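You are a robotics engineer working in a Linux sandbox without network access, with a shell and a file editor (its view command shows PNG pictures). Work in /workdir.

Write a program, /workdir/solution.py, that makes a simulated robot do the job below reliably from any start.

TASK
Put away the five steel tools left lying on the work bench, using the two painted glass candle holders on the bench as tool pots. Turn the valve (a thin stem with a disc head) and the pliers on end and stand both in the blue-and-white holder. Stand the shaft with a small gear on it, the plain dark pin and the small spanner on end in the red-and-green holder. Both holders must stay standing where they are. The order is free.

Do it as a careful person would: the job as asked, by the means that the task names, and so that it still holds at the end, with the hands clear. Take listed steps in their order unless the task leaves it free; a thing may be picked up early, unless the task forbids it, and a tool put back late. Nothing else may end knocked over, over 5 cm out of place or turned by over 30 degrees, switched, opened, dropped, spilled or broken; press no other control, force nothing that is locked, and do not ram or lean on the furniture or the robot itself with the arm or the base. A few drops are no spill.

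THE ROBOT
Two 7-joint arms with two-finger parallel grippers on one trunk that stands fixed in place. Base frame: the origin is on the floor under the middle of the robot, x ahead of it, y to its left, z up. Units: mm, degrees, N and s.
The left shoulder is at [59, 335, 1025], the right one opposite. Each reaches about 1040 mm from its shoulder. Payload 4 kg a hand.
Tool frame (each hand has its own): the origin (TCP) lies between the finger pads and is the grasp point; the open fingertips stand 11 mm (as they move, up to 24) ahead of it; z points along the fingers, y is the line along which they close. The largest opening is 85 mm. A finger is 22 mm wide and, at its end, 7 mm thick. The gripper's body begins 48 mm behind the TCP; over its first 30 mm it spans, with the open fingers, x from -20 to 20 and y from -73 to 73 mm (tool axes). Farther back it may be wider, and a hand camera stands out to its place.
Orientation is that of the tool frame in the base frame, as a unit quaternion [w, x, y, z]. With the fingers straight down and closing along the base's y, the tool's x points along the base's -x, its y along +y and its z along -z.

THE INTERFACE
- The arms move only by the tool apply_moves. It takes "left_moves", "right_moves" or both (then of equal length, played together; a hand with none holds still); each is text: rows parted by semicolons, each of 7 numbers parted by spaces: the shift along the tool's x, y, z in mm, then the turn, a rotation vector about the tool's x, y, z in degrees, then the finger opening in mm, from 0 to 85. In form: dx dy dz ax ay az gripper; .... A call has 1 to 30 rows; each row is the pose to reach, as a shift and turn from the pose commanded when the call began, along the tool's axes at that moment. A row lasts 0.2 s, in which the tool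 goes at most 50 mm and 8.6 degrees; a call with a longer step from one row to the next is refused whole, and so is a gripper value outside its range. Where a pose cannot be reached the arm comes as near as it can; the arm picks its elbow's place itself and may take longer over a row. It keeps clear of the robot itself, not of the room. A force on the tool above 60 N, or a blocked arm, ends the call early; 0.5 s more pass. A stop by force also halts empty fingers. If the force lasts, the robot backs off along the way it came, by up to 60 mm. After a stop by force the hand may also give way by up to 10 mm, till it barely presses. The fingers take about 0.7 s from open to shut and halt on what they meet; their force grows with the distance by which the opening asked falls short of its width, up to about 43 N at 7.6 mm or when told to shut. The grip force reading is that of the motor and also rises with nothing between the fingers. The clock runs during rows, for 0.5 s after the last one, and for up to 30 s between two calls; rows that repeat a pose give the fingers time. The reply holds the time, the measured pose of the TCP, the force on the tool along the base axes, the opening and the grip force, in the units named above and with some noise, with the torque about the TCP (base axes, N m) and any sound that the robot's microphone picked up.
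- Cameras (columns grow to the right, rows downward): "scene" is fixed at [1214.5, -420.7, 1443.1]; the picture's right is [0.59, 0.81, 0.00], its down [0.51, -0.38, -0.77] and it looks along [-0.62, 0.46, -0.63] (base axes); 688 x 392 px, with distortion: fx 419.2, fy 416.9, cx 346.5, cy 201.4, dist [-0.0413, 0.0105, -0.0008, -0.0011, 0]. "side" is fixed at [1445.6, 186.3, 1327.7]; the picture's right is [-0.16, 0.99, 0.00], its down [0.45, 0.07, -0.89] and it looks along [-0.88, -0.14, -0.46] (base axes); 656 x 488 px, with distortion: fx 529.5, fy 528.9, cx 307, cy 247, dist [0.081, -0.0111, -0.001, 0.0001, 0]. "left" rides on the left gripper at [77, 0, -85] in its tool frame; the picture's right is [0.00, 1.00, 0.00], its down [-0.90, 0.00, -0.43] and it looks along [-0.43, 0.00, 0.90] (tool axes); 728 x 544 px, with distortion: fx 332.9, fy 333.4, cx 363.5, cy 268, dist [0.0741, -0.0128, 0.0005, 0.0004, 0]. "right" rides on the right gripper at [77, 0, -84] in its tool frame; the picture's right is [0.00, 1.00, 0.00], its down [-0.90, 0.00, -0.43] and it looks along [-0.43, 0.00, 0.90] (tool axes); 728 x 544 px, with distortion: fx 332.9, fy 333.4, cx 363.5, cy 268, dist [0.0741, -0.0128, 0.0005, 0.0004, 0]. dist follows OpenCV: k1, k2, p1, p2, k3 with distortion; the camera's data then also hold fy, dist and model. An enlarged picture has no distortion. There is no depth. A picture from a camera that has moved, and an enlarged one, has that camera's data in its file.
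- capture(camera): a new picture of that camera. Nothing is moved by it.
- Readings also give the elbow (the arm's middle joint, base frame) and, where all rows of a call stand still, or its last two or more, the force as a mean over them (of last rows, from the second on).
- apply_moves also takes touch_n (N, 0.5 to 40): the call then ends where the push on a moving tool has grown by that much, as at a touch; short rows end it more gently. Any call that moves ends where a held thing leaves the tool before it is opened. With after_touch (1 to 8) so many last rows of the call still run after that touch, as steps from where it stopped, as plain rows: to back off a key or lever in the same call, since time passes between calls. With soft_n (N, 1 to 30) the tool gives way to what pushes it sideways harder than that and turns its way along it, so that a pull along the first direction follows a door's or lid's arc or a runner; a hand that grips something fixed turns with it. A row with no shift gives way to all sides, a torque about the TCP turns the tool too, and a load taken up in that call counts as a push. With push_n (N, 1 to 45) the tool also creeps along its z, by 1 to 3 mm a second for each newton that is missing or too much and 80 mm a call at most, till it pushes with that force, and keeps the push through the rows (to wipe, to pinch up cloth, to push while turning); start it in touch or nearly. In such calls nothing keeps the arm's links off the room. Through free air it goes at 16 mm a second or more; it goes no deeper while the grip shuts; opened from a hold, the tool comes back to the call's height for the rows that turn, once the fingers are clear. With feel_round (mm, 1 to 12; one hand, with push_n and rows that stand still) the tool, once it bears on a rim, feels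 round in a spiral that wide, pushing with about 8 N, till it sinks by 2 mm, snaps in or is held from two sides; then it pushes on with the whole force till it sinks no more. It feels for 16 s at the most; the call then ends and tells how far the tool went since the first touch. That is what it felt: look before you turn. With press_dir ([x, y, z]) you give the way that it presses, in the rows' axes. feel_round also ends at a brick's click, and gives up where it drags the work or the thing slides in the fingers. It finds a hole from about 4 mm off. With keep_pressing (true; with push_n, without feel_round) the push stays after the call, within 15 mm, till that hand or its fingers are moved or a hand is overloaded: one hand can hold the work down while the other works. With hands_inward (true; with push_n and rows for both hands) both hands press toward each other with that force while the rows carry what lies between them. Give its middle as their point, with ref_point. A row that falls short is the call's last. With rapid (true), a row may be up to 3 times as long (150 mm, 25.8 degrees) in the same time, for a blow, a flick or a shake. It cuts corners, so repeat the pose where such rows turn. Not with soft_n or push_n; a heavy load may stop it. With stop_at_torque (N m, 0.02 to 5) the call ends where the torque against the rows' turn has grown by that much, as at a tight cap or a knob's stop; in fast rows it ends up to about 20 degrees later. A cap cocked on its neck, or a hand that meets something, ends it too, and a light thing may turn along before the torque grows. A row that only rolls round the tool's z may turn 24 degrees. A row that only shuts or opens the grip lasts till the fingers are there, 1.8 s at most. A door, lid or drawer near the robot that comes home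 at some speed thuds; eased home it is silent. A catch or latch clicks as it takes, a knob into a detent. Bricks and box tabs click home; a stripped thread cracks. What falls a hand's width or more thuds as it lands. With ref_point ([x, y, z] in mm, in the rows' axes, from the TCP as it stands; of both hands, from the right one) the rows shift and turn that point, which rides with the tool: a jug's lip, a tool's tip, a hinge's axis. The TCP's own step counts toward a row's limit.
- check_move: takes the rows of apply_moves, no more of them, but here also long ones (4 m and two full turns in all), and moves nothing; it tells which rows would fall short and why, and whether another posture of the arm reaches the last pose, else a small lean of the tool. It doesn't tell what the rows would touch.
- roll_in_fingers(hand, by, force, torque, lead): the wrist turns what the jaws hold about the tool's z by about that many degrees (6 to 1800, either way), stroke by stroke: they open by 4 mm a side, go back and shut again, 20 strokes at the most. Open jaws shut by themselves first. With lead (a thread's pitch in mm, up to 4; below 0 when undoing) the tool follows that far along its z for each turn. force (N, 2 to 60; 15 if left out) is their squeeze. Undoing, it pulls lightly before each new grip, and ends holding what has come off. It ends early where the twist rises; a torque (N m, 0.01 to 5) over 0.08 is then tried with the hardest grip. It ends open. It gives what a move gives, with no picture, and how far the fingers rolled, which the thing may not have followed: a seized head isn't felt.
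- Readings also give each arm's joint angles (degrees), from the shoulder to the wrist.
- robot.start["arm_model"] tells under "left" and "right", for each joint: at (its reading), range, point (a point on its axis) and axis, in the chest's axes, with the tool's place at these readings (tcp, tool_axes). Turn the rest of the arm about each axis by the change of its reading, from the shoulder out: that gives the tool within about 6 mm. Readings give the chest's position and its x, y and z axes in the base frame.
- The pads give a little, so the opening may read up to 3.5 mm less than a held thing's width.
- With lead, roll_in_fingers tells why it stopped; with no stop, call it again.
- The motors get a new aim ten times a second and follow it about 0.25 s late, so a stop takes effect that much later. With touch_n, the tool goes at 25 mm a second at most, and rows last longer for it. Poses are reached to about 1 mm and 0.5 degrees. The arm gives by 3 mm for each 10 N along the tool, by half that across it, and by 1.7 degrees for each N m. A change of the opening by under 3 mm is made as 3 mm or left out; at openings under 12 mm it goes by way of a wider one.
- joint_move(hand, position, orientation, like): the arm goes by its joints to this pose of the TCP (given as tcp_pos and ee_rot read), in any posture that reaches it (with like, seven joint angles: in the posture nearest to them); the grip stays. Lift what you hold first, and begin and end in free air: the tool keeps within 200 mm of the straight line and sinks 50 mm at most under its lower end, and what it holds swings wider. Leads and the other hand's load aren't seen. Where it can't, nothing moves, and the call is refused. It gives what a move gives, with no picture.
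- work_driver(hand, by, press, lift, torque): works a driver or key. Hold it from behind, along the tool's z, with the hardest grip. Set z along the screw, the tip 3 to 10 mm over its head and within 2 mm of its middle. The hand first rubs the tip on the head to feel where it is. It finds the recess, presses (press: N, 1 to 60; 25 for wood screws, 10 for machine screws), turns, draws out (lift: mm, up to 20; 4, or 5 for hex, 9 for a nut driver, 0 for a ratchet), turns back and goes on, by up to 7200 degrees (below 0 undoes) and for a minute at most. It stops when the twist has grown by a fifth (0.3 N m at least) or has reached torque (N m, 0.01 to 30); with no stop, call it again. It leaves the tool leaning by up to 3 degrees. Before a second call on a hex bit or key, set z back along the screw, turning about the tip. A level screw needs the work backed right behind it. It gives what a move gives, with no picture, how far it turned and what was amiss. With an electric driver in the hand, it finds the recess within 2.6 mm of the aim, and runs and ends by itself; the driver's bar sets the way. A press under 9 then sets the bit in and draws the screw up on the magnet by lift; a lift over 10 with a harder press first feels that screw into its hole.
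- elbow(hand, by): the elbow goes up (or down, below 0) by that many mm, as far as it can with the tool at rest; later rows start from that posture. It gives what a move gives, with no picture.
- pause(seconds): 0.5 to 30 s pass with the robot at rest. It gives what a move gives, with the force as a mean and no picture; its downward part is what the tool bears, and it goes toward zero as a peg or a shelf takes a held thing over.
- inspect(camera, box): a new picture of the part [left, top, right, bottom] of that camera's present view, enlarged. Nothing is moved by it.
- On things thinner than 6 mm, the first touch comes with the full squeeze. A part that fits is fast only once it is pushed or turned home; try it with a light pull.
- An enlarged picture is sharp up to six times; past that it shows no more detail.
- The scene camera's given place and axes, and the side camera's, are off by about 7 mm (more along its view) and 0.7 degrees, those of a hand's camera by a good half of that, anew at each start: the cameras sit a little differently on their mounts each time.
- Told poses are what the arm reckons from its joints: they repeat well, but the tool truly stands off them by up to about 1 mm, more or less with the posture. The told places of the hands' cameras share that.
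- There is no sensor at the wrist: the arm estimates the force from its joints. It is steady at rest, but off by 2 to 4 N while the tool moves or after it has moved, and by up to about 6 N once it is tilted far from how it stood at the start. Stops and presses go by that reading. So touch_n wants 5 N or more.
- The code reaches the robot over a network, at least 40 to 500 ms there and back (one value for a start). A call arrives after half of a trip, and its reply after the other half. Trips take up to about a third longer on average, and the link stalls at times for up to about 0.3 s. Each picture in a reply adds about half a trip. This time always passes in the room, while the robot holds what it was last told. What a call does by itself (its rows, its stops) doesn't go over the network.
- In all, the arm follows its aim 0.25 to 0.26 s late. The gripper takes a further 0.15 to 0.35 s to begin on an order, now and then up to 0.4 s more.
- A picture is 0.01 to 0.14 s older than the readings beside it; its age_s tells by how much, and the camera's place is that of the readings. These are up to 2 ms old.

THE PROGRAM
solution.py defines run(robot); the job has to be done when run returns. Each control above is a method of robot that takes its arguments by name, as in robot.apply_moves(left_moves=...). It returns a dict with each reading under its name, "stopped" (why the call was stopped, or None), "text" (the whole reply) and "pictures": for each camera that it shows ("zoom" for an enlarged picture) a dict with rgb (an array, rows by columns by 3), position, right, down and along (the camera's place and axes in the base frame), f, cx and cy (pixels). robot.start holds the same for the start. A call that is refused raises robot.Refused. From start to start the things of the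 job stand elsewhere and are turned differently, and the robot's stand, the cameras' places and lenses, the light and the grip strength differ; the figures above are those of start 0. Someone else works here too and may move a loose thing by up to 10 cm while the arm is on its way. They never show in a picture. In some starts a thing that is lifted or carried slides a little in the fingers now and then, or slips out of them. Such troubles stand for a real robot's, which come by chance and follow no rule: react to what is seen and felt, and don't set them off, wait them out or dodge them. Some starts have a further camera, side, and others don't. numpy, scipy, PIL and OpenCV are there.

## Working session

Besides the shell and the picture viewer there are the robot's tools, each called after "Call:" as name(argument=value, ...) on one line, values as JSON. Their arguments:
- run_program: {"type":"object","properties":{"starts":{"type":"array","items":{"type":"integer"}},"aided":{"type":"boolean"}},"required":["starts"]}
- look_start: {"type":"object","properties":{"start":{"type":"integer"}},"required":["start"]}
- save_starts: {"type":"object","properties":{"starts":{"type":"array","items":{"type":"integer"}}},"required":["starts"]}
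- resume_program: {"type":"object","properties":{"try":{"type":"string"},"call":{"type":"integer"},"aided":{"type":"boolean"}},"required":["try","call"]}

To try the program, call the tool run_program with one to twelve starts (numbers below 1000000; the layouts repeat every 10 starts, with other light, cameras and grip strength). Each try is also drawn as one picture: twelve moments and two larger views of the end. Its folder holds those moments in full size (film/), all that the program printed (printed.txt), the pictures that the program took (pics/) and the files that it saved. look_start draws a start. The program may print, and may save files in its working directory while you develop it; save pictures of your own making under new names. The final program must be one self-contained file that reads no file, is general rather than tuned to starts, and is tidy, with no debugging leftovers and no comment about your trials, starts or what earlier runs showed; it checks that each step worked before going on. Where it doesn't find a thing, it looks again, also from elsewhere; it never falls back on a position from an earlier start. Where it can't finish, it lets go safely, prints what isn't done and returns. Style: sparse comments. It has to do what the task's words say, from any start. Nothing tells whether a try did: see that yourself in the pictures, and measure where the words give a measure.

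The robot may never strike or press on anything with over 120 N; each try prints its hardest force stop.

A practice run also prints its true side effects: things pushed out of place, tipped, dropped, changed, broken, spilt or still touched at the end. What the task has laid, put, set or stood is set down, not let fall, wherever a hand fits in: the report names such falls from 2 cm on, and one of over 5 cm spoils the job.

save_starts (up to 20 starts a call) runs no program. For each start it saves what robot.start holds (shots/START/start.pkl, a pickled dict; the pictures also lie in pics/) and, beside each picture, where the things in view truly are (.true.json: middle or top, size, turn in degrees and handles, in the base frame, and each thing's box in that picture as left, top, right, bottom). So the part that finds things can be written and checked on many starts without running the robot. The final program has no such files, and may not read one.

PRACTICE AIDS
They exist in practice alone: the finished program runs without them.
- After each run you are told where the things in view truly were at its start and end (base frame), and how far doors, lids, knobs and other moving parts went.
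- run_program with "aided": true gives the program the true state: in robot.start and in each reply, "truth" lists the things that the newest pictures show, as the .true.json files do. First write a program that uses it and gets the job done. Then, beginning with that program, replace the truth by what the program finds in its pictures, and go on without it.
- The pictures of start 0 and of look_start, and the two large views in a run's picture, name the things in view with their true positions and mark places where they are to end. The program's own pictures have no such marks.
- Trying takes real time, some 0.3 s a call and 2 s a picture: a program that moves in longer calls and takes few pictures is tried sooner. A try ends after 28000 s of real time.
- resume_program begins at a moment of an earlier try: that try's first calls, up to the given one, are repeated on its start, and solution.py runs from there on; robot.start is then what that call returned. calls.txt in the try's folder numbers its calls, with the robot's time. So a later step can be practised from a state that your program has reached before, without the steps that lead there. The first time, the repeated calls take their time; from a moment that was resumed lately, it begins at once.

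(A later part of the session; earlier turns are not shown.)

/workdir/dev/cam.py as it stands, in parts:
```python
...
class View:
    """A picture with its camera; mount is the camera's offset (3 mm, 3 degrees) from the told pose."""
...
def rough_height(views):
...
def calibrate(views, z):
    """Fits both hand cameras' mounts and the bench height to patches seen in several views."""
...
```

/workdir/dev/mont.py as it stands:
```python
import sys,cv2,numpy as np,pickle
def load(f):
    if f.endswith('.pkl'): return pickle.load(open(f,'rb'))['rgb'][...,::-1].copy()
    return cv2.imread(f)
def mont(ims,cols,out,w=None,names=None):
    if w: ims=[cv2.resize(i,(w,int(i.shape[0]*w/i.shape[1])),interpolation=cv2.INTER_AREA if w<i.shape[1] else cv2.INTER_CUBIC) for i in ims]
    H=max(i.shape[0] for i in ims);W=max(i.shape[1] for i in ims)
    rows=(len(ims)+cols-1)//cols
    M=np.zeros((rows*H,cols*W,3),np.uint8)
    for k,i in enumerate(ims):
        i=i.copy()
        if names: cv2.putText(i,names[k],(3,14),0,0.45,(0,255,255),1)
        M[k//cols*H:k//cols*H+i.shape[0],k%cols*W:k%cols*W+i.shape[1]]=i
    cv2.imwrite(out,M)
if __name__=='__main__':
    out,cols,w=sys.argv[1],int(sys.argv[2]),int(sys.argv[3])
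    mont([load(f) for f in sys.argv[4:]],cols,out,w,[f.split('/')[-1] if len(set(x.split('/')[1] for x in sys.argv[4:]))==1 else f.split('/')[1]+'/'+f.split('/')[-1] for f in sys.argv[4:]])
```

Call:
run_program(starts=[0,1,2,14,15,16,17,18,19,23,32,47], aided=true)

```text
start 0: the program ran to its end; ended at 84 s after 18 calls; force stops 0; side effects: none; picture: runs/005_start0/film.png
truly, at the start (base frame, mm): engine valve middle [822.0, 153.0, 810.0], turned 32.0 degrees; candle holder top [706.0, 33.0, 806.0], turned 123.0 degrees; pinion shaft middle [714.0, 300.0, 812.0], turned -90.0 degrees; candle holder top [834.0, -175.0, 806.0], turned -142.0 degrees; steel drift pin middle [783.0, -300.0, 805.0], turned -90.0 degrees; old spanner middle [721.0, -200.0, 802.0], turned -90.0 degrees; pair of pliers middle [752.0, 423.0, 804.0], turned -90.0 degrees; painted candle holder middle [706.0, 33.0, 837.0], turned -175.0 degrees; pliers handle middle [738.0, 415.0, 805.0], turned to -0.0 degrees (shut 0.0, open 28.0)
truly, at the end (base frame, mm): engine valve middle [822.0, 153.0, 810.0], turned 32.0 degrees; candle holder top [706.0, 33.0, 806.0], turned 123.0 degrees; pinion shaft middle [714.0, 300.0, 812.0], turned -90.0 degrees; candle holder top [834.0, -175.0, 806.0], turned -142.0 degrees; steel drift pin middle [783.0, -300.0, 805.0], turned -90.0 degrees; old spanner middle [721.0, -200.0, 802.0], turned -90.0 degrees; pair of pliers middle [752.0, 423.0, 804.0], turned -90.0 degrees; pliers handle middle [738.0, 415.0, 805.0], turned to -0.0 degrees (shut 0.0, open 28.0)
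truly, parts that move: pliers handle turns from 0 (shut) to 28 (open) degrees: -0 at the start, -0 to -0 on the way, -0 at the end; brown fob key ring turns from -120 (shut) to 120 (open) degrees: -0.1 at the start, -0.1 to -0.1 on the way, -0.1 at the end; brown fob rivet slides from 0 (shut) to 3 (open) mm: 0 at the start, 0 to 0 on the way, 0 at the end; tag drawer slides from 0 (shut) to 320 (open) mm: 0 at the start, 0 to 0 on the way, 0 at the end; burnisher switch turns from 0 (shut) to 60 (open) degrees: 0 at the start, 0 to 0 on the way, 0 at the end; tool drawer slides from 0 (shut) to 320 (open) mm: 0 at the start, 0 to 0 on the way, 0 at the end; burnishing wheel turns from 0 (shut) to 360 (open) degrees: -0 at the start, -0 to -0 on the way, -0 at the end; strap drawer slides from 0 (shut) to 320 (open) mm: 0 at the start, 0 to 0 on the way, 0 at the end
left 3.8 [ -10.   10.  -10.   89.   -6.   64. -153.] 15.6
left 2.8 [-12.  48. -35.  34.  22.  88. 103.] 29.5
left 1.5 [-26.   6. -34.  99.   8.  50. -11.] 36.2
right 3.7 [  -5.   10.   -5.   89.   -8.   64. -152.] 52.1
right 2.8 [-12.  48. -35.  34.  22.  88. 103.] 65.8
right 1.5 [-26.   6. -34.  99.   8.  50. -11.] 72.6
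left 0.5 [  3.  31. -34.  73.  22.  59. -13.] 75.0
left 0.9 [-51.  -2. -34. 106. -10.  53.  21.] 78.3
right 0.5 [  3.  31. -34.  73.  22.  59. -13.] 80.6
right 0.9 [-51.  -2. -34. 106. -10.  53.  21.] 83.9

start 1: the program ran to its end; ended at 72 s after 18 calls; force stops 0; side effects: none; picture: runs/005_start1/film.png
truly, at the start (base frame, mm): engine valve middle [822.0, 104.0, 810.0], turned 32.0 degrees; candle holder top [773.0, -92.0, 806.0], turned -179.0 degrees; pinion shaft middle [714.0, 250.0, 812.0], turned -90.0 degrees; candle holder top [846.0, -234.0, 806.0], turned -128.0 degrees; steel drift pin middle [783.0, -350.0, 805.0], turned -90.0 degrees; old spanner middle [721.0, -250.0, 802.0], turned -90.0 degrees; pair of pliers middle [752.0, 374.0, 804.0], turned -90.0 degrees; painted candle holder middle [773.0, -92.0, 837.0], turned -117.0 degrees
truly, at the end (base frame, mm): engine valve middle [822.0, 104.0, 810.0], turned 32.0 degrees; candle holder top [773.0, -92.0, 806.0], turned -179.0 degrees; pinion shaft middle [714.0, 250.0, 812.0], turned -90.0 degrees; candle holder top [846.0, -234.0, 806.0], turned -128.0 degrees; steel drift pin middle [783.0, -350.0, 805.0], turned -90.0 degrees; old spanner middle [721.0, -250.0, 802.0], turned -90.0 degrees; pair of pliers middle [752.0, 374.0, 804.0], turned -90.0 degrees; pliers handle middle [738.0, 365.0, 805.0], turned to -0.0 degrees (shut 0.0, open 28.0)
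truly, parts that move: pliers handle turns from 0 (shut) to 28 (open) degrees: -0 at the start, -0 to -0 on the way, -0 at the end; tag drawer slides from 0 (shut) to 320 (open) mm: 0 at the start, 0 to 0 on the way, 0 at the end; press lever turns from 0 (shut) to 63 (open) degrees: -0 at the start, -0 to -0 on the way, -0 at the end; burnisher switch turns from 0 (shut) to 60 (open) degrees: 0 at the start, 0 to 0 on the way, 0 at the end; burnishing wheel turns from 0 (shut) to 360 (open) degrees: -0 at the start, -0 to -0 on the way, -0 at the end; brown fob key ring turns from -120 (shut) to 120 (open) degrees: -0.1 at the start, -0.1 to -0.1 on the way, -0.1 at the end; strap drawer slides from 0 (shut) to 320 (open) mm: 0 at the start, 0 to 0 on the way, 0 at the end
left 1.0 [ -10.   10.  -10.   89.   -6.   64. -153.] 2.7
left 2.8 [-12.  48. -35.  34.  22.  88. 103.] 17.2
left 1.5 [-26.   6. -34.  99.   8.  50. -11.] 23.9
right 3.8 [ -10.   10.  -10.   89.   -6.   64. -153.] 39.8
right 2.8 [-12.  48. -35.  34.  22.  88. 103.] 53.6
right 1.5 [-26.   6. -34.  99.   8.  50. -11.] 60.3
left 0.5 [  3.  31. -34.  73.  22.  59. -13.] 62.8
left 0.9 [-51.  -2. -34. 106. -10.  53.  21.] 66.0
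right 0.5 [  3.  31. -34.  73.  22.  59. -13.] 68.2
right 0.9 [-51.  -2. -34. 106. -10.  53.  21.] 71.4

start 2: the program ran to its end; ended at 87 s after 18 calls; force stops 0; side effects: none; picture: runs/005_start2/film.png
truly, at the start (base frame, mm): engine valve middle [722.0, 104.0, 810.0], turned 32.0 degrees; candle holder top [633.0, -45.0, 806.0], turned -123.0 degrees; pinion shaft middle [614.0, 250.0, 812.0], turned -90.0 degrees; candle holder top [733.0, -266.0, 806.0], turned -125.0 degrees; steel drift pin middle [683.0, -350.0, 805.0], turned -90.0 degrees; old spanner middle [621.0, -250.0, 802.0], turned -90.0 degrees; pair of pliers middle [652.0, 373.0, 804.0], turned -90.0 degrees; pliers handle middle [638.0, 365.0, 805.0], turned to -0.0 degrees (shut 0.0, open 28.0); painted candle holder middle [633.0, -45.0, 837.0], turned -60.0 degrees; painted candle holder middle [733.0, -266.0, 837.0], turned -55.0 degrees; care card middle [835.0, 128.0, 801.0], turned -90.0 degrees; brown fob key ring middle [850.0, 32.0, 803.0], turned to -0.1 degrees (shut -120.0, open 120.0); brown fob rivet middle [850.0, 5.0, 810.0], slid to 0.0 (shut 0.0, open 3.0)
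truly, at the end (base frame, mm): engine valve middle [722.0, 104.0, 810.0], turned 32.0 degrees; candle holder top [633.0, -45.0, 806.0], turned -123.0 degrees; pinion shaft middle [614.0, 250.0, 812.0], turned -90.0 degrees; candle holder top [733.0, -266.0, 806.0], turned -125.0 degrees; steel drift pin middle [683.0, -350.0, 805.0], turned -90.0 degrees; old spanner middle [621.0, -250.0, 802.0], turned -90.0 degrees; pair of pliers middle [652.0, 373.0, 804.0], turned -90.0 degrees; pliers handle middle [638.0, 365.0, 805.0], turned to -0.0 degrees (shut 0.0, open 28.0); painted candle holder middle [733.0, -266.0, 837.0], turned -55.0 degrees
truly, parts that move: pliers handle turns from 0 (shut) to 28 (open) degrees: -0 at the start, -0 to -0 on the way, -0 at the end; brown fob key ring turns from -120 (shut) to 120 (open) degrees: -0.1 at the start, -0.1 to -0.1 on the way, -0.1 at the end; brown fob rivet slides from 0 (shut) to 3 (open) mm: 0 at the start, 0 to 0 on the way, 0 at the end; press lever turns from 0 (shut) to 63 (open) degrees: -0 at the start, -0 to -0 on the way, -0 at the end; burnishing wheel turns from 0 (shut) to 360 (open) degrees: -0 at the start, -0 to -0 on the way, -0 at the end; burnisher switch turns from 0 (shut) to 60 (open) degrees: 0 at the start, 0 to 0 on the way, 0 at the end; press ram slides from 0 (shut) to 30 (open) mm: 0 at the start, 0 to 0 on the way, 0 at the end; teal fob key ring turns from -120 (shut) to 120 (open) degrees: -0.1 at the start, -0.1 to -0.1 on the way, -0.1 at the end
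left 3.8 [ -10.   10.  -10.   89.   -6.   64. -153.] 15.9
left 2.8 [-12.  48. -35.  34.  22.  88. 103.] 30.1
left 1.5 [-26.   6. -34.  99.   8.  50. -11.] 37.1
right 3.8 [ -10.   10.  -10.   89.   -6.   64. -153.] 53.4
right 2.8 [-12.  48. -35.  34.  22.  88. 103.] 67.4
right 1.5 [-26.   6. -34.  99.   8.  50. -11.] 74.4
left 0.5 [  3.  31. -34.  73.  22.  59. -13.] 77.2
left 0.9 [-51.  -3. -34. 106. -10.  53.  21.] 80.8
right 0.5 [  3.  31. -34.  73.  22.  59. -13.] 82.9
right 0.9 [-51.  -2. -34. 106. -10.  53.  21.] 86.4

start 14: the program ran to its end; ended at 84 s after 18 calls; force stops 0; side effects: none; picture: runs/005_start14/film.png
truly, at the start (base frame, mm): engine valve middle [772.0, 104.0, 810.0], turned 32.0 degrees; candle holder top [634.0, -25.0, 806.0], turned 169.0 degrees; pinion shaft middle [664.0, 250.0, 812.0], turned -90.0 degrees; candle holder top [797.0, -91.0, 806.0], turned -87.0 degrees; steel drift pin middle [733.0, -350.0, 805.0], turned -90.0 degrees; old spanner middle [671.0, -250.0, 802.0], turned -90.0 degrees; pair of pliers middle [702.0, 373.0, 804.0], turned -90.0 degrees; painted candle holder middle [634.0, -25.0, 837.0], turned -129.0 degrees; pliers handle middle [688.0, 365.0, 805.0], turned to -0.0 degrees (shut 0.0, open 28.0)
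truly, at the end (base frame, mm): engine valve middle [772.0, 104.0, 810.0], turned 32.0 degrees; candle holder top [634.0, -25.0, 806.0], turned 169.0 degrees; pinion shaft middle [664.0, 250.0, 812.0], turned -90.0 degrees; candle holder top [797.0, -91.0, 806.0], turned -87.0 degrees; steel drift pin middle [733.0, -350.0, 805.0], turned -90.0 degrees; old spanner middle [671.0, -250.0, 802.0], turned -90.0 degrees; pair of pliers middle [702.0, 373.0, 804.0], turned -90.0 degrees; pliers handle middle [688.0, 365.0, 805.0], turned to -0.0 degrees (shut 0.0, open 28.0)
truly, parts that move: pliers handle turns from 0 (shut) to 28 (open) degrees: -0 at the start, -0 to -0 on the way, -0 at the end; tag drawer slides from 0 (shut) to 320 (open) mm: 0 at the start, 0 to 0 on the way, 0 at the end; brown fob key ring turns from -120 (shut) to 120 (open) degrees: -0.1 at the start, -0.1 to -0.1 on the way, -0.1 at the end; press lever turns from 0 (shut) to 63 (open) degrees: -0 at the start, -0 to -0 on the way, -0 at the end; burnishing wheel turns from 0 (shut) to 360 (open) degrees: -0 at the start, -0 to -0 on the way, -0 at the end; burnisher switch turns from 0 (shut) to 60 (open) degrees: 0 at the start, 0 to 0 on the way, 0 at the end; teal fob key ring turns from -120 (shut) to 120 (open) degrees: -0.1 at the start, -0.1 to -0.1 on the way, -0.1 at the end; strap drawer slides from 0 (shut) to 320 (open) mm: 0 at the start, 0 to 0 on the way, 0 at the end
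left 3.8 [ -10.   10.  -10.   89.   -6.   64. -153.] 15.9
left 2.8 [-12.  48. -35.  34.  22.  88. 103.] 29.7
left 1.5 [-26.   6. -34.  99.   8.  50. -11.] 36.4
right 3.7 [  -5.   10.   -5.   89.   -8.   64. -152.] 52.3
right 2.8 [-12.  48. -35.  34.  22.  88. 103.] 66.0
right 1.5 [-26.   6. -34.  99.   8.  50. -11.] 72.7
left 0.5 [  3.  31. -34.  73.  22.  59. -13.] 75.1
left 0.9 [-51.  -2. -34. 106. -10.  53.  21.] 78.3
right 0.5 [  3.  31. -34.  73.  22.  59. -13.] 80.4
right 0.9 [-51.  -2. -34. 106. -10.  53.  21.] 83.7

start 15: the program ran to its end; ended at 87 s after 18 calls; force stops 0; side effects: none; picture: runs/005_start15/film.png
truly, at the start (base frame, mm): engine valve middle [772.0, 54.0, 810.0], turned 32.0 degrees; candle holder top [622.0, -62.0, 806.0], turned -175.0 degrees; pinion shaft middle [664.0, 200.0, 812.0], turned -90.0 degrees; candle holder top [764.0, -126.0, 806.0], turned 98.0 degrees; steel drift pin middle [733.0, -400.0, 805.0], turned -90.0 degrees; old spanner middle [671.0, -300.0, 802.0], turned -90.0 degrees; pair of pliers middle [702.0, 323.0, 804.0], turned -90.0 degrees; painted candle holder middle [622.0, -62.0, 837.0], turned -113.0 degrees; painted candle holder middle [764.0, -126.0, 837.0], turned 167.0 degrees; pliers handle middle [688.0, 315.0, 805.0], turned to -0.0 degrees (shut 0.0, open 28.0)
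truly, at the end (base frame, mm): engine valve middle [772.0, 54.0, 810.0], turned 32.0 degrees; candle holder top [622.0, -62.0, 806.0], turned -175.0 degrees; pinion shaft middle [664.0, 200.0, 812.0], turned -90.0 degrees; candle holder top [764.0, -126.0, 806.0], turned 98.0 degrees; steel drift pin middle [733.0, -400.0, 805.0], turned -90.0 degrees; old spanner middle [671.0, -300.0, 802.0], turned -90.0 degrees; pair of pliers middle [702.0, 323.0, 804.0], turned -90.0 degrees; pliers handle middle [688.0, 315.0, 805.0], turned to -0.0 degrees (shut 0.0, open 28.0)
truly, parts that move: pliers handle turns from 0 (shut) to 28 (open) degrees: -0 at the start, -0 to -0 on the way, -0 at the end; tag drawer slides from 0 (shut) to 320 (open) mm: 0 at the start, 0 to 0 on the way, 0 at the end; press lever turns from 0 (shut) to 63 (open) degrees: -0 at the start, -0 to -0 on the way, -0 at the end; burnishing wheel turns from 0 (shut) to 360 (open) degrees: -0 at the start, -0 to -0 on the way, -0 at the end; brown fob key ring turns from -120 (shut) to 120 (open) degrees: -0.1 at the start, -0.1 to -0.1 on the way, -0.1 at the end; brown fob rivet slides from 0 (shut) to 3 (open) mm: 0 at the start, 0 to 0 on the way, 0 at the end; strap drawer slides from 0 (shut) to 320 (open) mm: 0 at the start, 0 to 0 on the way, 0 at the end
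left 3.8 [ -10.   10.  -10.   89.   -6.   64. -153.] 16.0
left 2.8 [-12.  48. -35.  34.  22.  88. 103.] 30.1
left 1.5 [-26.   6. -34.  99.   8.  50. -11.] 37.1
right 3.8 [  -8.   10.   -8.   89.   -7.   64. -153.] 53.1
right 2.8 [-12.  48. -35.  34.  22.  88. 103.] 67.2
right 1.5 [-26.   6. -34.  99.   8.  50. -11.] 74.3
left 0.5 [  3.  31. -34.  73.  22.  59. -13.] 77.0
left 0.9 [-51.  -2. -34. 106. -10.  53.  21.] 80.6
right 0.5 [  3.  31. -34.  73.  22.  59. -13.] 83.0
right 0.9 [-51.  -2. -34. 106. -10.  53.  21.] 86.6

start 16: the program ran to its end; ended at 86 s after 18 calls; force stops 0; side effects: none; picture: runs/005_start16/film.png
truly, at the start (base frame, mm): engine valve middle [772.0, 104.0, 810.0], turned 32.0 degrees; candle holder top [676.0, 6.0, 806.0], turned -136.0 degrees; pinion shaft middle [664.0, 250.0, 812.0], turned -90.0 degrees; candle holder top [770.0, -137.0, 806.0], turned 39.0 degrees; steel drift pin middle [733.0, -350.0, 805.0], turned -90.0 degrees; old spanner middle [671.0, -250.0, 802.0], turned -90.0 degrees; pair of pliers middle [702.0, 373.0, 804.0], turned -90.0 degrees; painted candle holder middle [676.0, 6.0, 837.0], turned -74.0 degrees; pliers handle middle [688.0, 365.0, 805.0], turned to -0.0 degrees (shut 0.0, open 28.0)
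truly, at the end (base frame, mm): engine valve middle [772.0, 104.0, 810.0], turned 32.0 degrees; candle holder top [676.0, 6.0, 806.0], turned -136.0 degrees; pinion shaft middle [664.0, 250.0, 812.0], turned -90.0 degrees; candle holder top [770.0, -137.0, 806.0], turned 39.0 degrees; steel drift pin middle [733.0, -350.0, 805.0], turned -90.0 degrees; old spanner middle [671.0, -250.0, 802.0], turned -90.0 degrees; pair of pliers middle [702.0, 373.0, 804.0], turned -90.0 degrees; pliers handle middle [688.0, 365.0, 805.0], turned to -0.0 degrees (shut 0.0, open 28.0)
truly, parts that move: pliers handle turns from 0 (shut) to 28 (open) degrees: -0 at the start, -0 to -0 on the way, -0 at the end; tag drawer slides from 0 (shut) to 320 (open) mm: 0 at the start, 0 to 0 on the way, 0 at the end; brown fob key ring turns from -120 (shut) to 120 (open) degrees: -0.1 at the start, -0.1 to -0.1 on the way, -0.1 at the end; press lever turns from 0 (shut) to 63 (open) degrees: -0 at the start, -0 to -0 on the way, -0 at the end; burnishing wheel turns from 0 (shut) to 360 (open) degrees: -0 at the start, -0 to -0 on the way, -0 at the end; burnisher switch turns from 0 (shut) to 60 (open) degrees: 0 at the start, 0 to 0 on the way, 0 at the end; brown fob rivet slides from 0 (shut) to 3 (open) mm: 0 at the start, 0 to 0 on the way, 0 at the end; teal fob key ring turns from -120 (shut) to 120 (open) degrees: -0.1 at the start, -0.1 to -0.1 on the way, -0.1 at the end
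left 3.9 [ -10.   10.  -10.   89.   -6.   64. -153.] 16.4
left 2.8 [-12.  48. -35.  34.  22.  88. 103.] 30.4
left 1.5 [-26.   6. -34.  99.   8.  50. -11.] 37.2
right 3.8 [ -10.   10.  -10.   89.   -6.   64. -153.] 53.5
right 2.8 [-12.  48. -35.  34.  22.  88. 103.] 67.4
right 1.5 [-26.   6. -34.  99.   8.  50. -11.] 74.3
left 0.5 [  3.  31. -34.  73.  22.  59. -13.] 77.0
left 0.9 [-51.  -3. -34. 106. -10.  53.  21.] 80.4
right 0.5 [  3.  31. -34.  73.  22.  59. -13.] 82.6
right 0.9 [-51.  -2. -34. 106. -10.  53.  21.] 86.0

start 17: the program ran to its end; ended at 88 s after 18 calls; force stops 0; side effects: none; picture: runs/005_start17/film.png
truly, at the start (base frame, mm): engine valve middle [722.0, 54.0, 810.0], turned 32.0 degrees; candle holder top [721.0, -152.0, 806.0], turned -88.0 degrees; pinion shaft middle [614.0, 200.0, 812.0], turned -90.0 degrees; candle holder top [750.0, -298.0, 806.0], turned 32.0 degrees; steel drift pin middle [683.0, -400.0, 805.0], turned -90.0 degrees; old spanner middle [621.0, -300.0, 802.0], turned -90.0 degrees; pair of pliers middle [652.0, 324.0, 804.0], turned -90.0 degrees; painted candle holder middle [721.0, -152.0, 837.0], turned -26.0 degrees; painted candle holder middle [750.0, -298.0, 837.0], turned 102.0 degrees; pliers handle middle [638.0, 315.0, 805.0], turned to -0.0 degrees (shut 0.0, open 28.0); corded bracelet middle [850.0, -240.0, 808.0], turned -90.0 degrees
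truly, at the end (base frame, mm): engine valve middle [722.0, 54.0, 810.0], turned 32.0 degrees; candle holder top [721.0, -152.0, 806.0], turned -88.0 degrees; pinion shaft middle [614.0, 200.0, 812.0], turned -90.0 degrees; candle holder top [750.0, -298.0, 806.0], turned 32.0 degrees; steel drift pin middle [683.0, -400.0, 805.0], turned -90.0 degrees; old spanner middle [621.0, -300.0, 802.0], turned -90.0 degrees; pair of pliers middle [652.0, 324.0, 804.0], turned -90.0 degrees; pliers handle middle [638.0, 315.0, 805.0], turned to -0.0 degrees (shut 0.0, open 28.0); painted candle holder middle [750.0, -298.0, 837.0], turned 102.0 degrees; painted candle holder middle [721.0, -152.0, 837.0], turned -26.0 degrees
truly, parts that move: pliers handle turns from 0 (shut) to 28 (open) degrees: -0 at the start, -0 to -0 on the way, -0 at the end; tag drawer slides from 0 (shut) to 320 (open) mm: 0 at the start, 0 to 0 on the way, 0 at the end; press lever turns from 0 (shut) to 63 (open) degrees: -0 at the start, -0 to -0 on the way, -0 at the end; burnishing wheel turns from 0 (shut) to 360 (open) degrees: -0 at the start, -0 to -0 on the way, -0 at the end; press ram slides from 0 (shut) to 30 (open) mm: 0 at the start, 0 to 0 on the way, 0 at the end; brown fob key ring turns from -120 (shut) to 120 (open) degrees: -0.1 at the start, -0.1 to -0.1 on the way, -0.1 at the end; brown fob rivet slides from 0 (shut) to 3 (open) mm: 0 at the start, 0 to 0 on the way, 0 at the end; teal fob key ring turns from -120 (shut) to 120 (open) degrees: -0.1 at the start, -0.1 to -0.1 on the way, -0.1 at the end
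left 3.8 [ -10.   10.  -10.   89.   -6.   64. -153.] 15.8
left 2.8 [-12.  48. -35.  34.  22.  88. 103.] 30.1
left 1.5 [-26.   6. -34.  99.   8.  50. -11.] 37.2
right 3.9 [ -10.   10.  -10.   89.   -6.   64. -153.] 53.8
right 2.8 [-12.  48. -35.  34.  22.  88. 103.] 67.9
right 1.5 [-26.   6. -34.  99.   8.  50. -11.] 75.0
left 0.5 [  3.  31. -34.  73.  22.  59. -13.] 77.8
left 0.9 [-51.  -2. -34. 106. -10.  53.  21.] 81.4
right 0.5 [  3.  31. -34.  73.  22.  59. -13.] 83.7
right 0.9 [-51.  -2. -34. 106. -10.  53.  21.] 87.4

start 18: the program ran to its end; ended at 69 s after 18 calls; force stops 0; side effects: none; picture: runs/005_start18/film.png
truly, at the start (base frame, mm): engine valve middle [772.0, 104.0, 810.0], turned 32.0 degrees; candle holder top [687.0, -41.0, 806.0], turned -112.0 degrees; pinion shaft middle [664.0, 250.0, 812.0], turned -90.0 degrees; candle holder top [793.0, -247.0, 806.0], turned 108.0 degrees; steel drift pin middle [733.0, -350.0, 805.0], turned -90.0 degrees; old spanner middle [671.0, -250.0, 802.0], turned -90.0 degrees; pair of pliers middle [702.0, 374.0, 804.0], turned -90.0 degrees; painted candle holder middle [687.0, -41.0, 837.0], turned -49.0 degrees
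truly, at the end (base frame, mm): engine valve middle [772.0, 104.0, 810.0], turned 32.0 degrees; candle holder top [687.0, -41.0, 806.0], turned -112.0 degrees; pinion shaft middle [664.0, 250.0, 812.0], turned -90.0 degrees; candle holder top [793.0, -247.0, 806.0], turned 108.0 degrees; steel drift pin middle [733.0, -350.0, 805.0], turned -90.0 degrees; old spanner middle [671.0, -250.0, 802.0], turned -90.0 degrees; pair of pliers middle [702.0, 374.0, 804.0], turned -90.0 degrees; pliers handle middle [688.0, 365.0, 805.0], turned to -0.0 degrees (shut 0.0, open 28.0); painted candle holder middle [793.0, -247.0, 837.0], turned 178.0 degrees
truly, parts that move: pliers handle turns from 0 (shut) to 28 (open) degrees: -0 at the start, -0 to -0 on the way, -0 at the end; tag drawer slides from 0 (shut) to 320 (open) mm: 0 at the start, 0 to 0 on the way, 0 at the end; brown fob key ring turns from -120 (shut) to 120 (open) degrees: -0.1 at the start, -0.1 to -0.1 on the way, -0.1 at the end; press lever turns from 0 (shut) to 63 (open) degrees: -0 at the start, -0 to -0 on the way, -0 at the end; burnishing wheel turns from 0 (shut) to 360 (open) degrees: -0 at the start, -0 to -0 on the way, -0 at the end; burnisher switch turns from 0 (shut) to 60 (open) degrees: 0 at the start, 0 to 0 on the way, 0 at the end; strap drawer slides from 0 (shut) to 320 (open) mm: 0 at the start, 0 to 0 on the way, 0 at the end; brown fob rivet slides from 0 (shut) to 3 (open) mm: 0 at the start, 0 to 0 on the way, 0 at the end
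left 0.9 [  -5.   10.   -5.   89.   -8.   64. -152.] 1.9
left 2.8 [-12.  48. -35.  34.  22.  88. 103.] 15.6
left 1.5 [-26.   6. -34.  99.   8.  50. -11.] 22.1
right 3.8 [ -10.   10.  -10.   89.   -6.   64. -153.] 37.9
right 2.8 [-12.  48. -35.  34.  22.  88. 103.] 51.5
right 1.5 [-26.   6. -34.  99.   8.  50. -11.] 58.1
left 0.5 [  3.  31. -34.  73.  22.  59. -13.] 60.4
left 0.9 [-51.  -2. -34. 106. -10.  53.  21.] 63.5
right 0.5 [  4.  31. -33.  73.  21.  59. -13.] 65.8
right 0.9 [-51.  -2. -34. 106. -10.  53.  21.] 68.9

start 19: the program ran to its end; ended at 86 s after 18 calls; force stops 0; side effects: none; picture: runs/005_start19/film.png
truly, at the start (base frame, mm): engine valve middle [772.0, 154.0, 810.0], turned 32.0 degrees; candle holder top [658.0, 59.0, 806.0], turned 27.0 degrees; pinion shaft middle [664.0, 300.0, 812.0], turned -90.0 degrees; candle holder top [781.0, -92.0, 806.0], turned 146.0 degrees; steel drift pin middle [733.0, -300.0, 805.0], turned -90.0 degrees; old spanner middle [671.0, -200.0, 802.0], turned -90.0 degrees; pair of pliers middle [702.0, 424.0, 804.0], turned -90.0 degrees; painted candle holder middle [658.0, 59.0, 837.0], turned 90.0 degrees; pliers handle middle [688.0, 415.0, 805.0], turned to -0.0 degrees (shut 0.0, open 28.0); care card middle [885.0, 178.0, 801.0], turned -90.0 degrees; painted candle holder middle [781.0, -92.0, 837.0], turned -144.0 degrees
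truly, at the end (base frame, mm): engine valve middle [772.0, 154.0, 810.0], turned 32.0 degrees; candle holder top [658.0, 59.0, 806.0], turned 27.0 degrees; pinion shaft middle [664.0, 300.0, 812.0], turned -90.0 degrees; candle holder top [781.0, -92.0, 806.0], turned 146.0 degrees; steel drift pin middle [733.0, -300.0, 805.0], turned -90.0 degrees; old spanner middle [671.0, -200.0, 802.0], turned -90.0 degrees; pair of pliers middle [702.0, 424.0, 804.0], turned -90.0 degrees; pliers handle middle [688.0, 415.0, 805.0], turned to -0.0 degrees (shut 0.0, open 28.0)
truly, parts that move: pliers handle turns from 0 (shut) to 28 (open) degrees: -0 at the start, -0 to -0 on the way, -0 at the end; brown fob key ring turns from -120 (shut) to 120 (open) degrees: -0.1 at the start, -0.1 to -0.1 on the way, -0.1 at the end; brown fob rivet slides from 0 (shut) to 3 (open) mm: 0 at the start, 0 to 0 on the way, 0 at the end; burnisher switch turns from 0 (shut) to 60 (open) degrees: 0 at the start, 0 to 0 on the way, 0 at the end; press lever turns from 0 (shut) to 63 (open) degrees: -0 at the start, -0 to -0 on the way, -0 at the end; strap drawer slides from 0 (shut) to 320 (open) mm: 0 at the start, 0 to 0 on the way, 0 at the end; teal fob key ring turns from -120 (shut) to 120 (open) degrees: -0.1 at the start, -0.1 to -0.1 on the way, -0.1 at the end
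left 3.7 [  -6.   10.   -6.   89.   -7.   64. -152.] 15.5
left 2.8 [-12.  48. -35.  34.  22.  88. 103.] 29.5
left 1.5 [-26.   6. -34.  99.   8.  50. -11.] 36.5
right 3.8 [ -10.   10.  -10.   89.   -6.   64. -153.] 52.5
right 2.8 [-12.  48. -35.  34.  22.  88. 103.] 66.6
right 1.5 [-26.   6. -34.  99.   8.  50. -11.] 73.5
left 0.5 [  3.  31. -34.  73.  22.  59. -13.] 76.2
left 0.9 [-51.  -2. -34. 106. -10.  53.  21.] 79.7
right 0.5 [  3.  31. -34.  73.  22.  59. -13.] 82.1
right 0.9 [-51.  -2. -34. 106. -10.  53.  21.] 85.6

start 23: the program ran to its end; ended at 90 s after 18 calls; force stops 0; side effects: none; picture: runs/005_start23/film.png
truly, at the start (base frame, mm): engine valve middle [772.0, 154.0, 810.0], turned 32.0 degrees; candle holder top [642.0, 28.0, 806.0], turned -87.0 degrees; pinion shaft middle [664.0, 300.0, 812.0], turned -90.0 degrees; candle holder top [794.0, -161.0, 806.0], turned 53.0 degrees; steel drift pin middle [733.0, -300.0, 805.0], turned -90.0 degrees; old spanner middle [671.0, -200.0, 802.0], turned -90.0 degrees; pair of pliers middle [702.0, 423.0, 804.0], turned -90.0 degrees; painted candle holder middle [642.0, 28.0, 837.0], turned -25.0 degrees; painted candle holder middle [794.0, -161.0, 837.0], turned 122.0 degrees
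truly, at the end (base frame, mm): engine valve middle [772.0, 154.0, 810.0], turned 32.0 degrees; candle holder top [642.0, 28.0, 806.0], turned -87.0 degrees; pinion shaft middle [664.0, 300.0, 812.0], turned -90.0 degrees; candle holder top [794.0, -161.0, 806.0], turned 53.0 degrees; steel drift pin middle [733.0, -300.0, 805.0], turned -90.0 degrees; old spanner middle [671.0, -200.0, 802.0], turned -90.0 degrees; pair of pliers middle [702.0, 423.0, 804.0], turned -90.0 degrees; pliers handle middle [688.0, 415.0, 805.0], turned to -0.0 degrees (shut 0.0, open 28.0)
truly, parts that move: pliers handle turns from 0 (shut) to 28 (open) degrees: -0 at the start, -0 to -0 on the way, -0 at the end; brown fob key ring turns from -120 (shut) to 120 (open) degrees: -0.1 at the start, -0.1 to -0.1 on the way, -0.1 at the end; brown fob rivet slides from 0 (shut) to 3 (open) mm: 0 at the start, 0 to 0 on the way, 0 at the end; burnisher switch turns from 0 (shut) to 60 (open) degrees: 0 at the start, 0 to 0 on the way, 0 at the end; press lever turns from 0 (shut) to 63 (open) degrees: -0 at the start, -0 to -0 on the way, -0 at the end; strap drawer slides from 0 (shut) to 320 (open) mm: 0 at the start, 0 to 0 on the way, 0 at the end; teal fob key ring turns from -120 (shut) to 120 (open) degrees: -0.1 at the start, -0.1 to -0.1 on the way, -0.1 at the end
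left 3.9 [ -10.   10.  -10.   89.   -6.   64. -153.] 16.4
left 2.8 [-12.  48. -35.  34.  22.  88. 103.] 30.7
left 1.5 [-26.   6. -34.  99.   8.  50. -11.] 38.0
right 3.8 [ -10.   10.  -10.   89.   -6.   64. -153.] 54.6
right 2.8 [-12.  48. -35.  34.  22.  88. 103.] 69.0
right 1.5 [-26.   6. -34.  99.   8.  50. -11.] 76.3
left 0.5 [  3.  31. -34.  73.  22.  59. -13.] 79.6
left 0.9 [-51.  -3. -34. 106. -10.  53.  21.] 83.5
right 0.5 [  3.  31. -34.  73.  22.  59. -13.] 86.0
right 0.9 [-51.  -3. -34. 106. -10.  53.  21.] 89.9

start 32: the program ran to its end; ended at 91 s after 18 calls; force stops 0; side effects: none; picture: runs/005_start32/film.png
truly, at the start (base frame, mm): engine valve middle [722.0, 104.0, 810.0], turned 32.0 degrees; candle holder top [633.0, -45.0, 806.0], turned -123.0 degrees; pinion shaft middle [614.0, 250.0, 812.0], turned -90.0 degrees; candle holder top [733.0, -266.0, 806.0], turned -125.0 degrees; steel drift pin middle [683.0, -350.0, 805.0], turned -90.0 degrees; old spanner middle [621.0, -250.0, 802.0], turned -90.0 degrees; pair of pliers middle [652.0, 374.0, 804.0], turned -90.0 degrees; painted candle holder middle [633.0, -45.0, 837.0], turned -60.0 degrees; pliers handle middle [638.0, 365.0, 805.0], turned to -0.0 degrees (shut 0.0, open 28.0); painted candle holder middle [733.0, -266.0, 837.0], turned -55.0 degrees
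truly, at the end (base frame, mm): engine valve middle [722.0, 104.0, 810.0], turned 32.0 degrees; candle holder top [633.0, -45.0, 806.0], turned -123.0 degrees; pinion shaft middle [614.0, 250.0, 812.0], turned -90.0 degrees; candle holder top [733.0, -266.0, 806.0], turned -125.0 degrees; steel drift pin middle [683.0, -350.0, 805.0], turned -90.0 degrees; old spanner middle [621.0, -250.0, 802.0], turned -90.0 degrees; pair of pliers middle [652.0, 374.0, 804.0], turned -90.0 degrees; pliers handle middle [638.0, 365.0, 805.0], turned to -0.0 degrees (shut 0.0, open 28.0); painted candle holder middle [733.0, -266.0, 837.0], turned -55.0 degrees
truly, parts that move: pliers handle turns from 0 (shut) to 28 (open) degrees: -0 at the start, -0 to -0 on the way, -0 at the end; press lever turns from 0 (shut) to 63 (open) degrees: -0 at the start, -0 to -0 on the way, -0 at the end; burnishing wheel turns from 0 (shut) to 360 (open) degrees: -0 at the start, -0 to -0 on the way, -0 at the end; burnisher switch turns from 0 (shut) to 60 (open) degrees: 0 at the start, 0 to 0 on the way, 0 at the end; press ram slides from 0 (shut) to 30 (open) mm: 0 at the start, 0 to 0 on the way, 0 at the end; brown fob key ring turns from -120 (shut) to 120 (open) degrees: -0.1 at the start, -0.1 to -0.1 on the way, -0.1 at the end; brown fob rivet slides from 0 (shut) to 3 (open) mm: 0 at the start, 0 to 0 on the way, 0 at the end; teal fob key ring turns from -120 (shut) to 120 (open) degrees: -0.1 at the start, -0.1 to -0.1 on the way, -0.1 at the end
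left 3.6 [  -6.   10.   -6.   89.   -7.   64. -152.] 15.7
left 2.8 [-12.  48. -35.  34.  22.  88. 103.] 30.3
left 1.5 [-26.   6. -34.  99.   8.  50. -11.] 37.8
right 3.7 [  -6.   10.   -5.   89.   -8.   64. -152.] 54.0
right 2.8 [-12.  48. -35.  34.  22.  88. 103.] 68.7
right 1.5 [-26.   6. -34.  99.   8.  50. -11.] 76.2
left 0.5 [  3.  31. -34.  73.  22.  59. -13.] 79.5
left 0.9 [-51.  -2. -34. 106. -10.  53.  21.] 83.7
right 0.5 [  3.  31. -34.  73.  22.  59. -13.] 86.3
right 0.9 [-51.  -2. -34. 106. -10.  53.  21.] 90.4

start 47: the program ran to its end; ended at 76 s after 18 calls; force stops 0; side effects: none; picture: runs/005_start47/film.png
truly, at the start (base frame, mm): engine valve middle [722.0, 54.0, 810.0], turned 32.0 degrees; candle holder top [721.0, -152.0, 806.0], turned -88.0 degrees; pinion shaft middle [614.0, 200.0, 812.0], turned -90.0 degrees; candle holder top [750.0, -298.0, 806.0], turned 32.0 degrees; steel drift pin middle [683.0, -400.0, 805.0], turned -90.0 degrees; old spanner middle [621.0, -300.0, 802.0], turned -90.0 degrees; pair of pliers middle [652.0, 323.0, 804.0], turned -90.0 degrees; painted candle holder middle [750.0, -298.0, 837.0], turned 102.0 degrees; painted candle holder middle [721.0, -152.0, 837.0], turned -26.0 degrees; pliers handle middle [638.0, 315.0, 805.0], turned to -0.0 degrees (shut 0.0, open 28.0)
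truly, at the end (base frame, mm): engine valve middle [722.0, 54.0, 810.0], turned 32.0 degrees; candle holder top [721.0, -152.0, 806.0], turned -88.0 degrees; pinion shaft middle [614.0, 200.0, 812.0], turned -90.0 degrees; candle holder top [750.0, -298.0, 806.0], turned 32.0 degrees; steel drift pin middle [683.0, -400.0, 805.0], turned -90.0 degrees; old spanner middle [621.0, -300.0, 802.0], turned -90.0 degrees; pair of pliers middle [652.0, 323.0, 804.0], turned -90.0 degrees; pliers handle middle [638.0, 315.0, 805.0], turned to -0.0 degrees (shut 0.0, open 28.0); painted candle holder middle [750.0, -298.0, 837.0], turned 102.0 degrees; painted candle holder middle [721.0, -152.0, 837.0], turned -26.0 degrees
truly, parts that move: pliers handle turns from 0 (shut) to 28 (open) degrees: -0 at the start, -0 to -0 on the way, -0 at the end; tag drawer slides from 0 (shut) to 320 (open) mm: 0 at the start, 0 to 0 on the way, 0 at the end; press lever turns from 0 (shut) to 63 (open) degrees: -0 at the start, -0 to -0 on the way, -0 at the end; burnishing wheel turns from 0 (shut) to 360 (open) degrees: -0 at the start, -0 to -0 on the way, -0 at the end; press ram slides from 0 (shut) to 30 (open) mm: 0 at the start, 0 to 0 on the way, 0 at the end; brown fob key ring turns from -120 (shut) to 120 (open) degrees: -0.1 at the start, -0.1 to -0.1 on the way, -0.1 at the end; brown fob rivet slides from 0 (shut) to 3 (open) mm: 0 at the start, 0 to 0 on the way, 0 at the end; teal fob key ring turns from -120 (shut) to 120 (open) degrees: -0.1 at the start, -0.1 to -0.1 on the way, -0.1 at the end
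left 1.1 [ -10.   10.  -10.   89.   -6.   64. -153.] 2.6
left 2.8 [-12.  48. -35.  34.  22.  89. 103.] 17.1
left 1.5 [-26.   6. -34.  99.   8.  50. -11.] 24.4
right 3.9 [ -10.   10.  -10.   89.   -6.   64. -153.] 40.7
right 2.8 [-12.  48. -35.  34.  22.  89. 103.] 55.2
right 1.5 [-26.   6. -34.  99.   8.  50. -11.] 62.5
left 0.5 [  3.  31. -34.  73.  22.  59. -13.] 65.5
left 0.9 [-51.  -3. -34. 106. -10.  53.  21.] 69.3
right 0.5 [  3.  31. -34.  73.  22.  59. -13.] 71.8
right 0.9 [-51.  -2. -34. 106. -10.  53.  21.] 75.7
```

```bash
cd /workdir; ls runs
```

```text
002_start0
003_start3
004_start3
005_start0
005_start1
005_start14
005_start15
005_start16
005_start17
005_start18
005_start19
005_start2
005_start23
005_start32
005_start47
```

```bash
cd /workdir; cat > dev/t4.py <<'E'
import sys,pickle,time,glob; sys.path.insert(0,'dev')
from cam import *
from mont import mont
np.set_printoptions(suppress=True,linewidth=200)
import io,contextlib
ims=[]
for f in sorted(glob.glob('runs/005*/survey.pkl')):
    pics,truth=pickle.load(open(f,'rb'))
    views=[View(p,h) for h,p in pics]
    z0=rough_height(views)
    b=io.StringIO()
    with contextlib.redirect_stdout(b): m,z=calibrate(views,z0)
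    print(f[9:16],z0,b.getvalue().split('\n')[2])
    pickle.dump((m,z),open(f.replace('survey','cal'),'wb'))
    if len(ims)<6:
        v=views[6]; 
        L=np.log(v.rgb[:300].astype(np.float32)+6)
        L-=np.median(L.reshape(-1,3),0)
        ims+= [v.rgb[:300,:,::-1], np.clip(128+200*np.dstack([L[...,2]-L[...,0]]*3),0,255).astype(np.uint8)]
mont(ims,2,'v/a.png')
E
python3 dev/t4.py
```

```text
start0/ 800.0 630 0.33 [ -0.6    1.01 -10.77  -0.37  -0.03  -0.03   3.76   2.92  -6.41   0.27   0.09   0.24 801.23]
start1/ 808.0 577 0.38 [ -1.33   1.17   1.22  -0.2   -0.29   0.07   0.11   0.05   4.06  -0.42  -0.25   0.49 797.03]
start14 808.0 637 0.3 [ -1.09  -0.16   3.49   0.05   0.16   0.68   0.85   3.19  -1.44   0.41   0.04  -0.6  797.95]
start15 808.0 681 0.34 [ -1.83  -2.68  -4.81  -0.53   0.18  -0.5   -0.72   0.62  -4.49   0.15   0.04  -0.11 799.04]
start16 816.0 664 0.23 [  1.32  -2.73  13.47  -0.18  -0.22  -0.06   2.45   3.89   6.32  -0.29  -0.19  -0.23 799.46]
start17 800.0 811 0.31 [  0.58   1.39  -8.65  -0.47  -0.23   0.13  -1.72   4.67  -3.57  -0.55   0.17   0.14 800.71]
start18 808.0 686 0.35 [ -0.62   5.02   3.22  -0.27  -0.28   0.28   1.71  -2.65  -5.52  -0.06   0.06  -0.27 801.87]
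start19 808.0 711 0.22 [ -1.16   2.86   3.19   0.16  -0.33  -0.28   2.26   1.7   -0.97  -0.02  -0.09   0.04 801.19]
start2/ 808.0 696 0.29 [  1.86   1.71   2.38  -0.23   0.07   0.05   1.78  -1.35   4.11   0.04   0.2   -0.3  797.51]
start23 800.0 684 0.35 [  0.28   1.79  10.09   0.46  -0.11   0.42   0.52   2.38  -8.82  -0.4   -0.19   0.3  800.42]
start32 816.0 674 0.32 [  3.59  -1.78   5.75  -0.44   0.43   0.04   1.07   0.21   5.66   0.41   0.13   0.1  800.42]
start47 808.0 806 0.22 [ -0.8   -5.09  -6.98  -0.15   0.03   0.01  -0.01   5.43  -2.65   0.08  -0.28   0.37 802.18]
```

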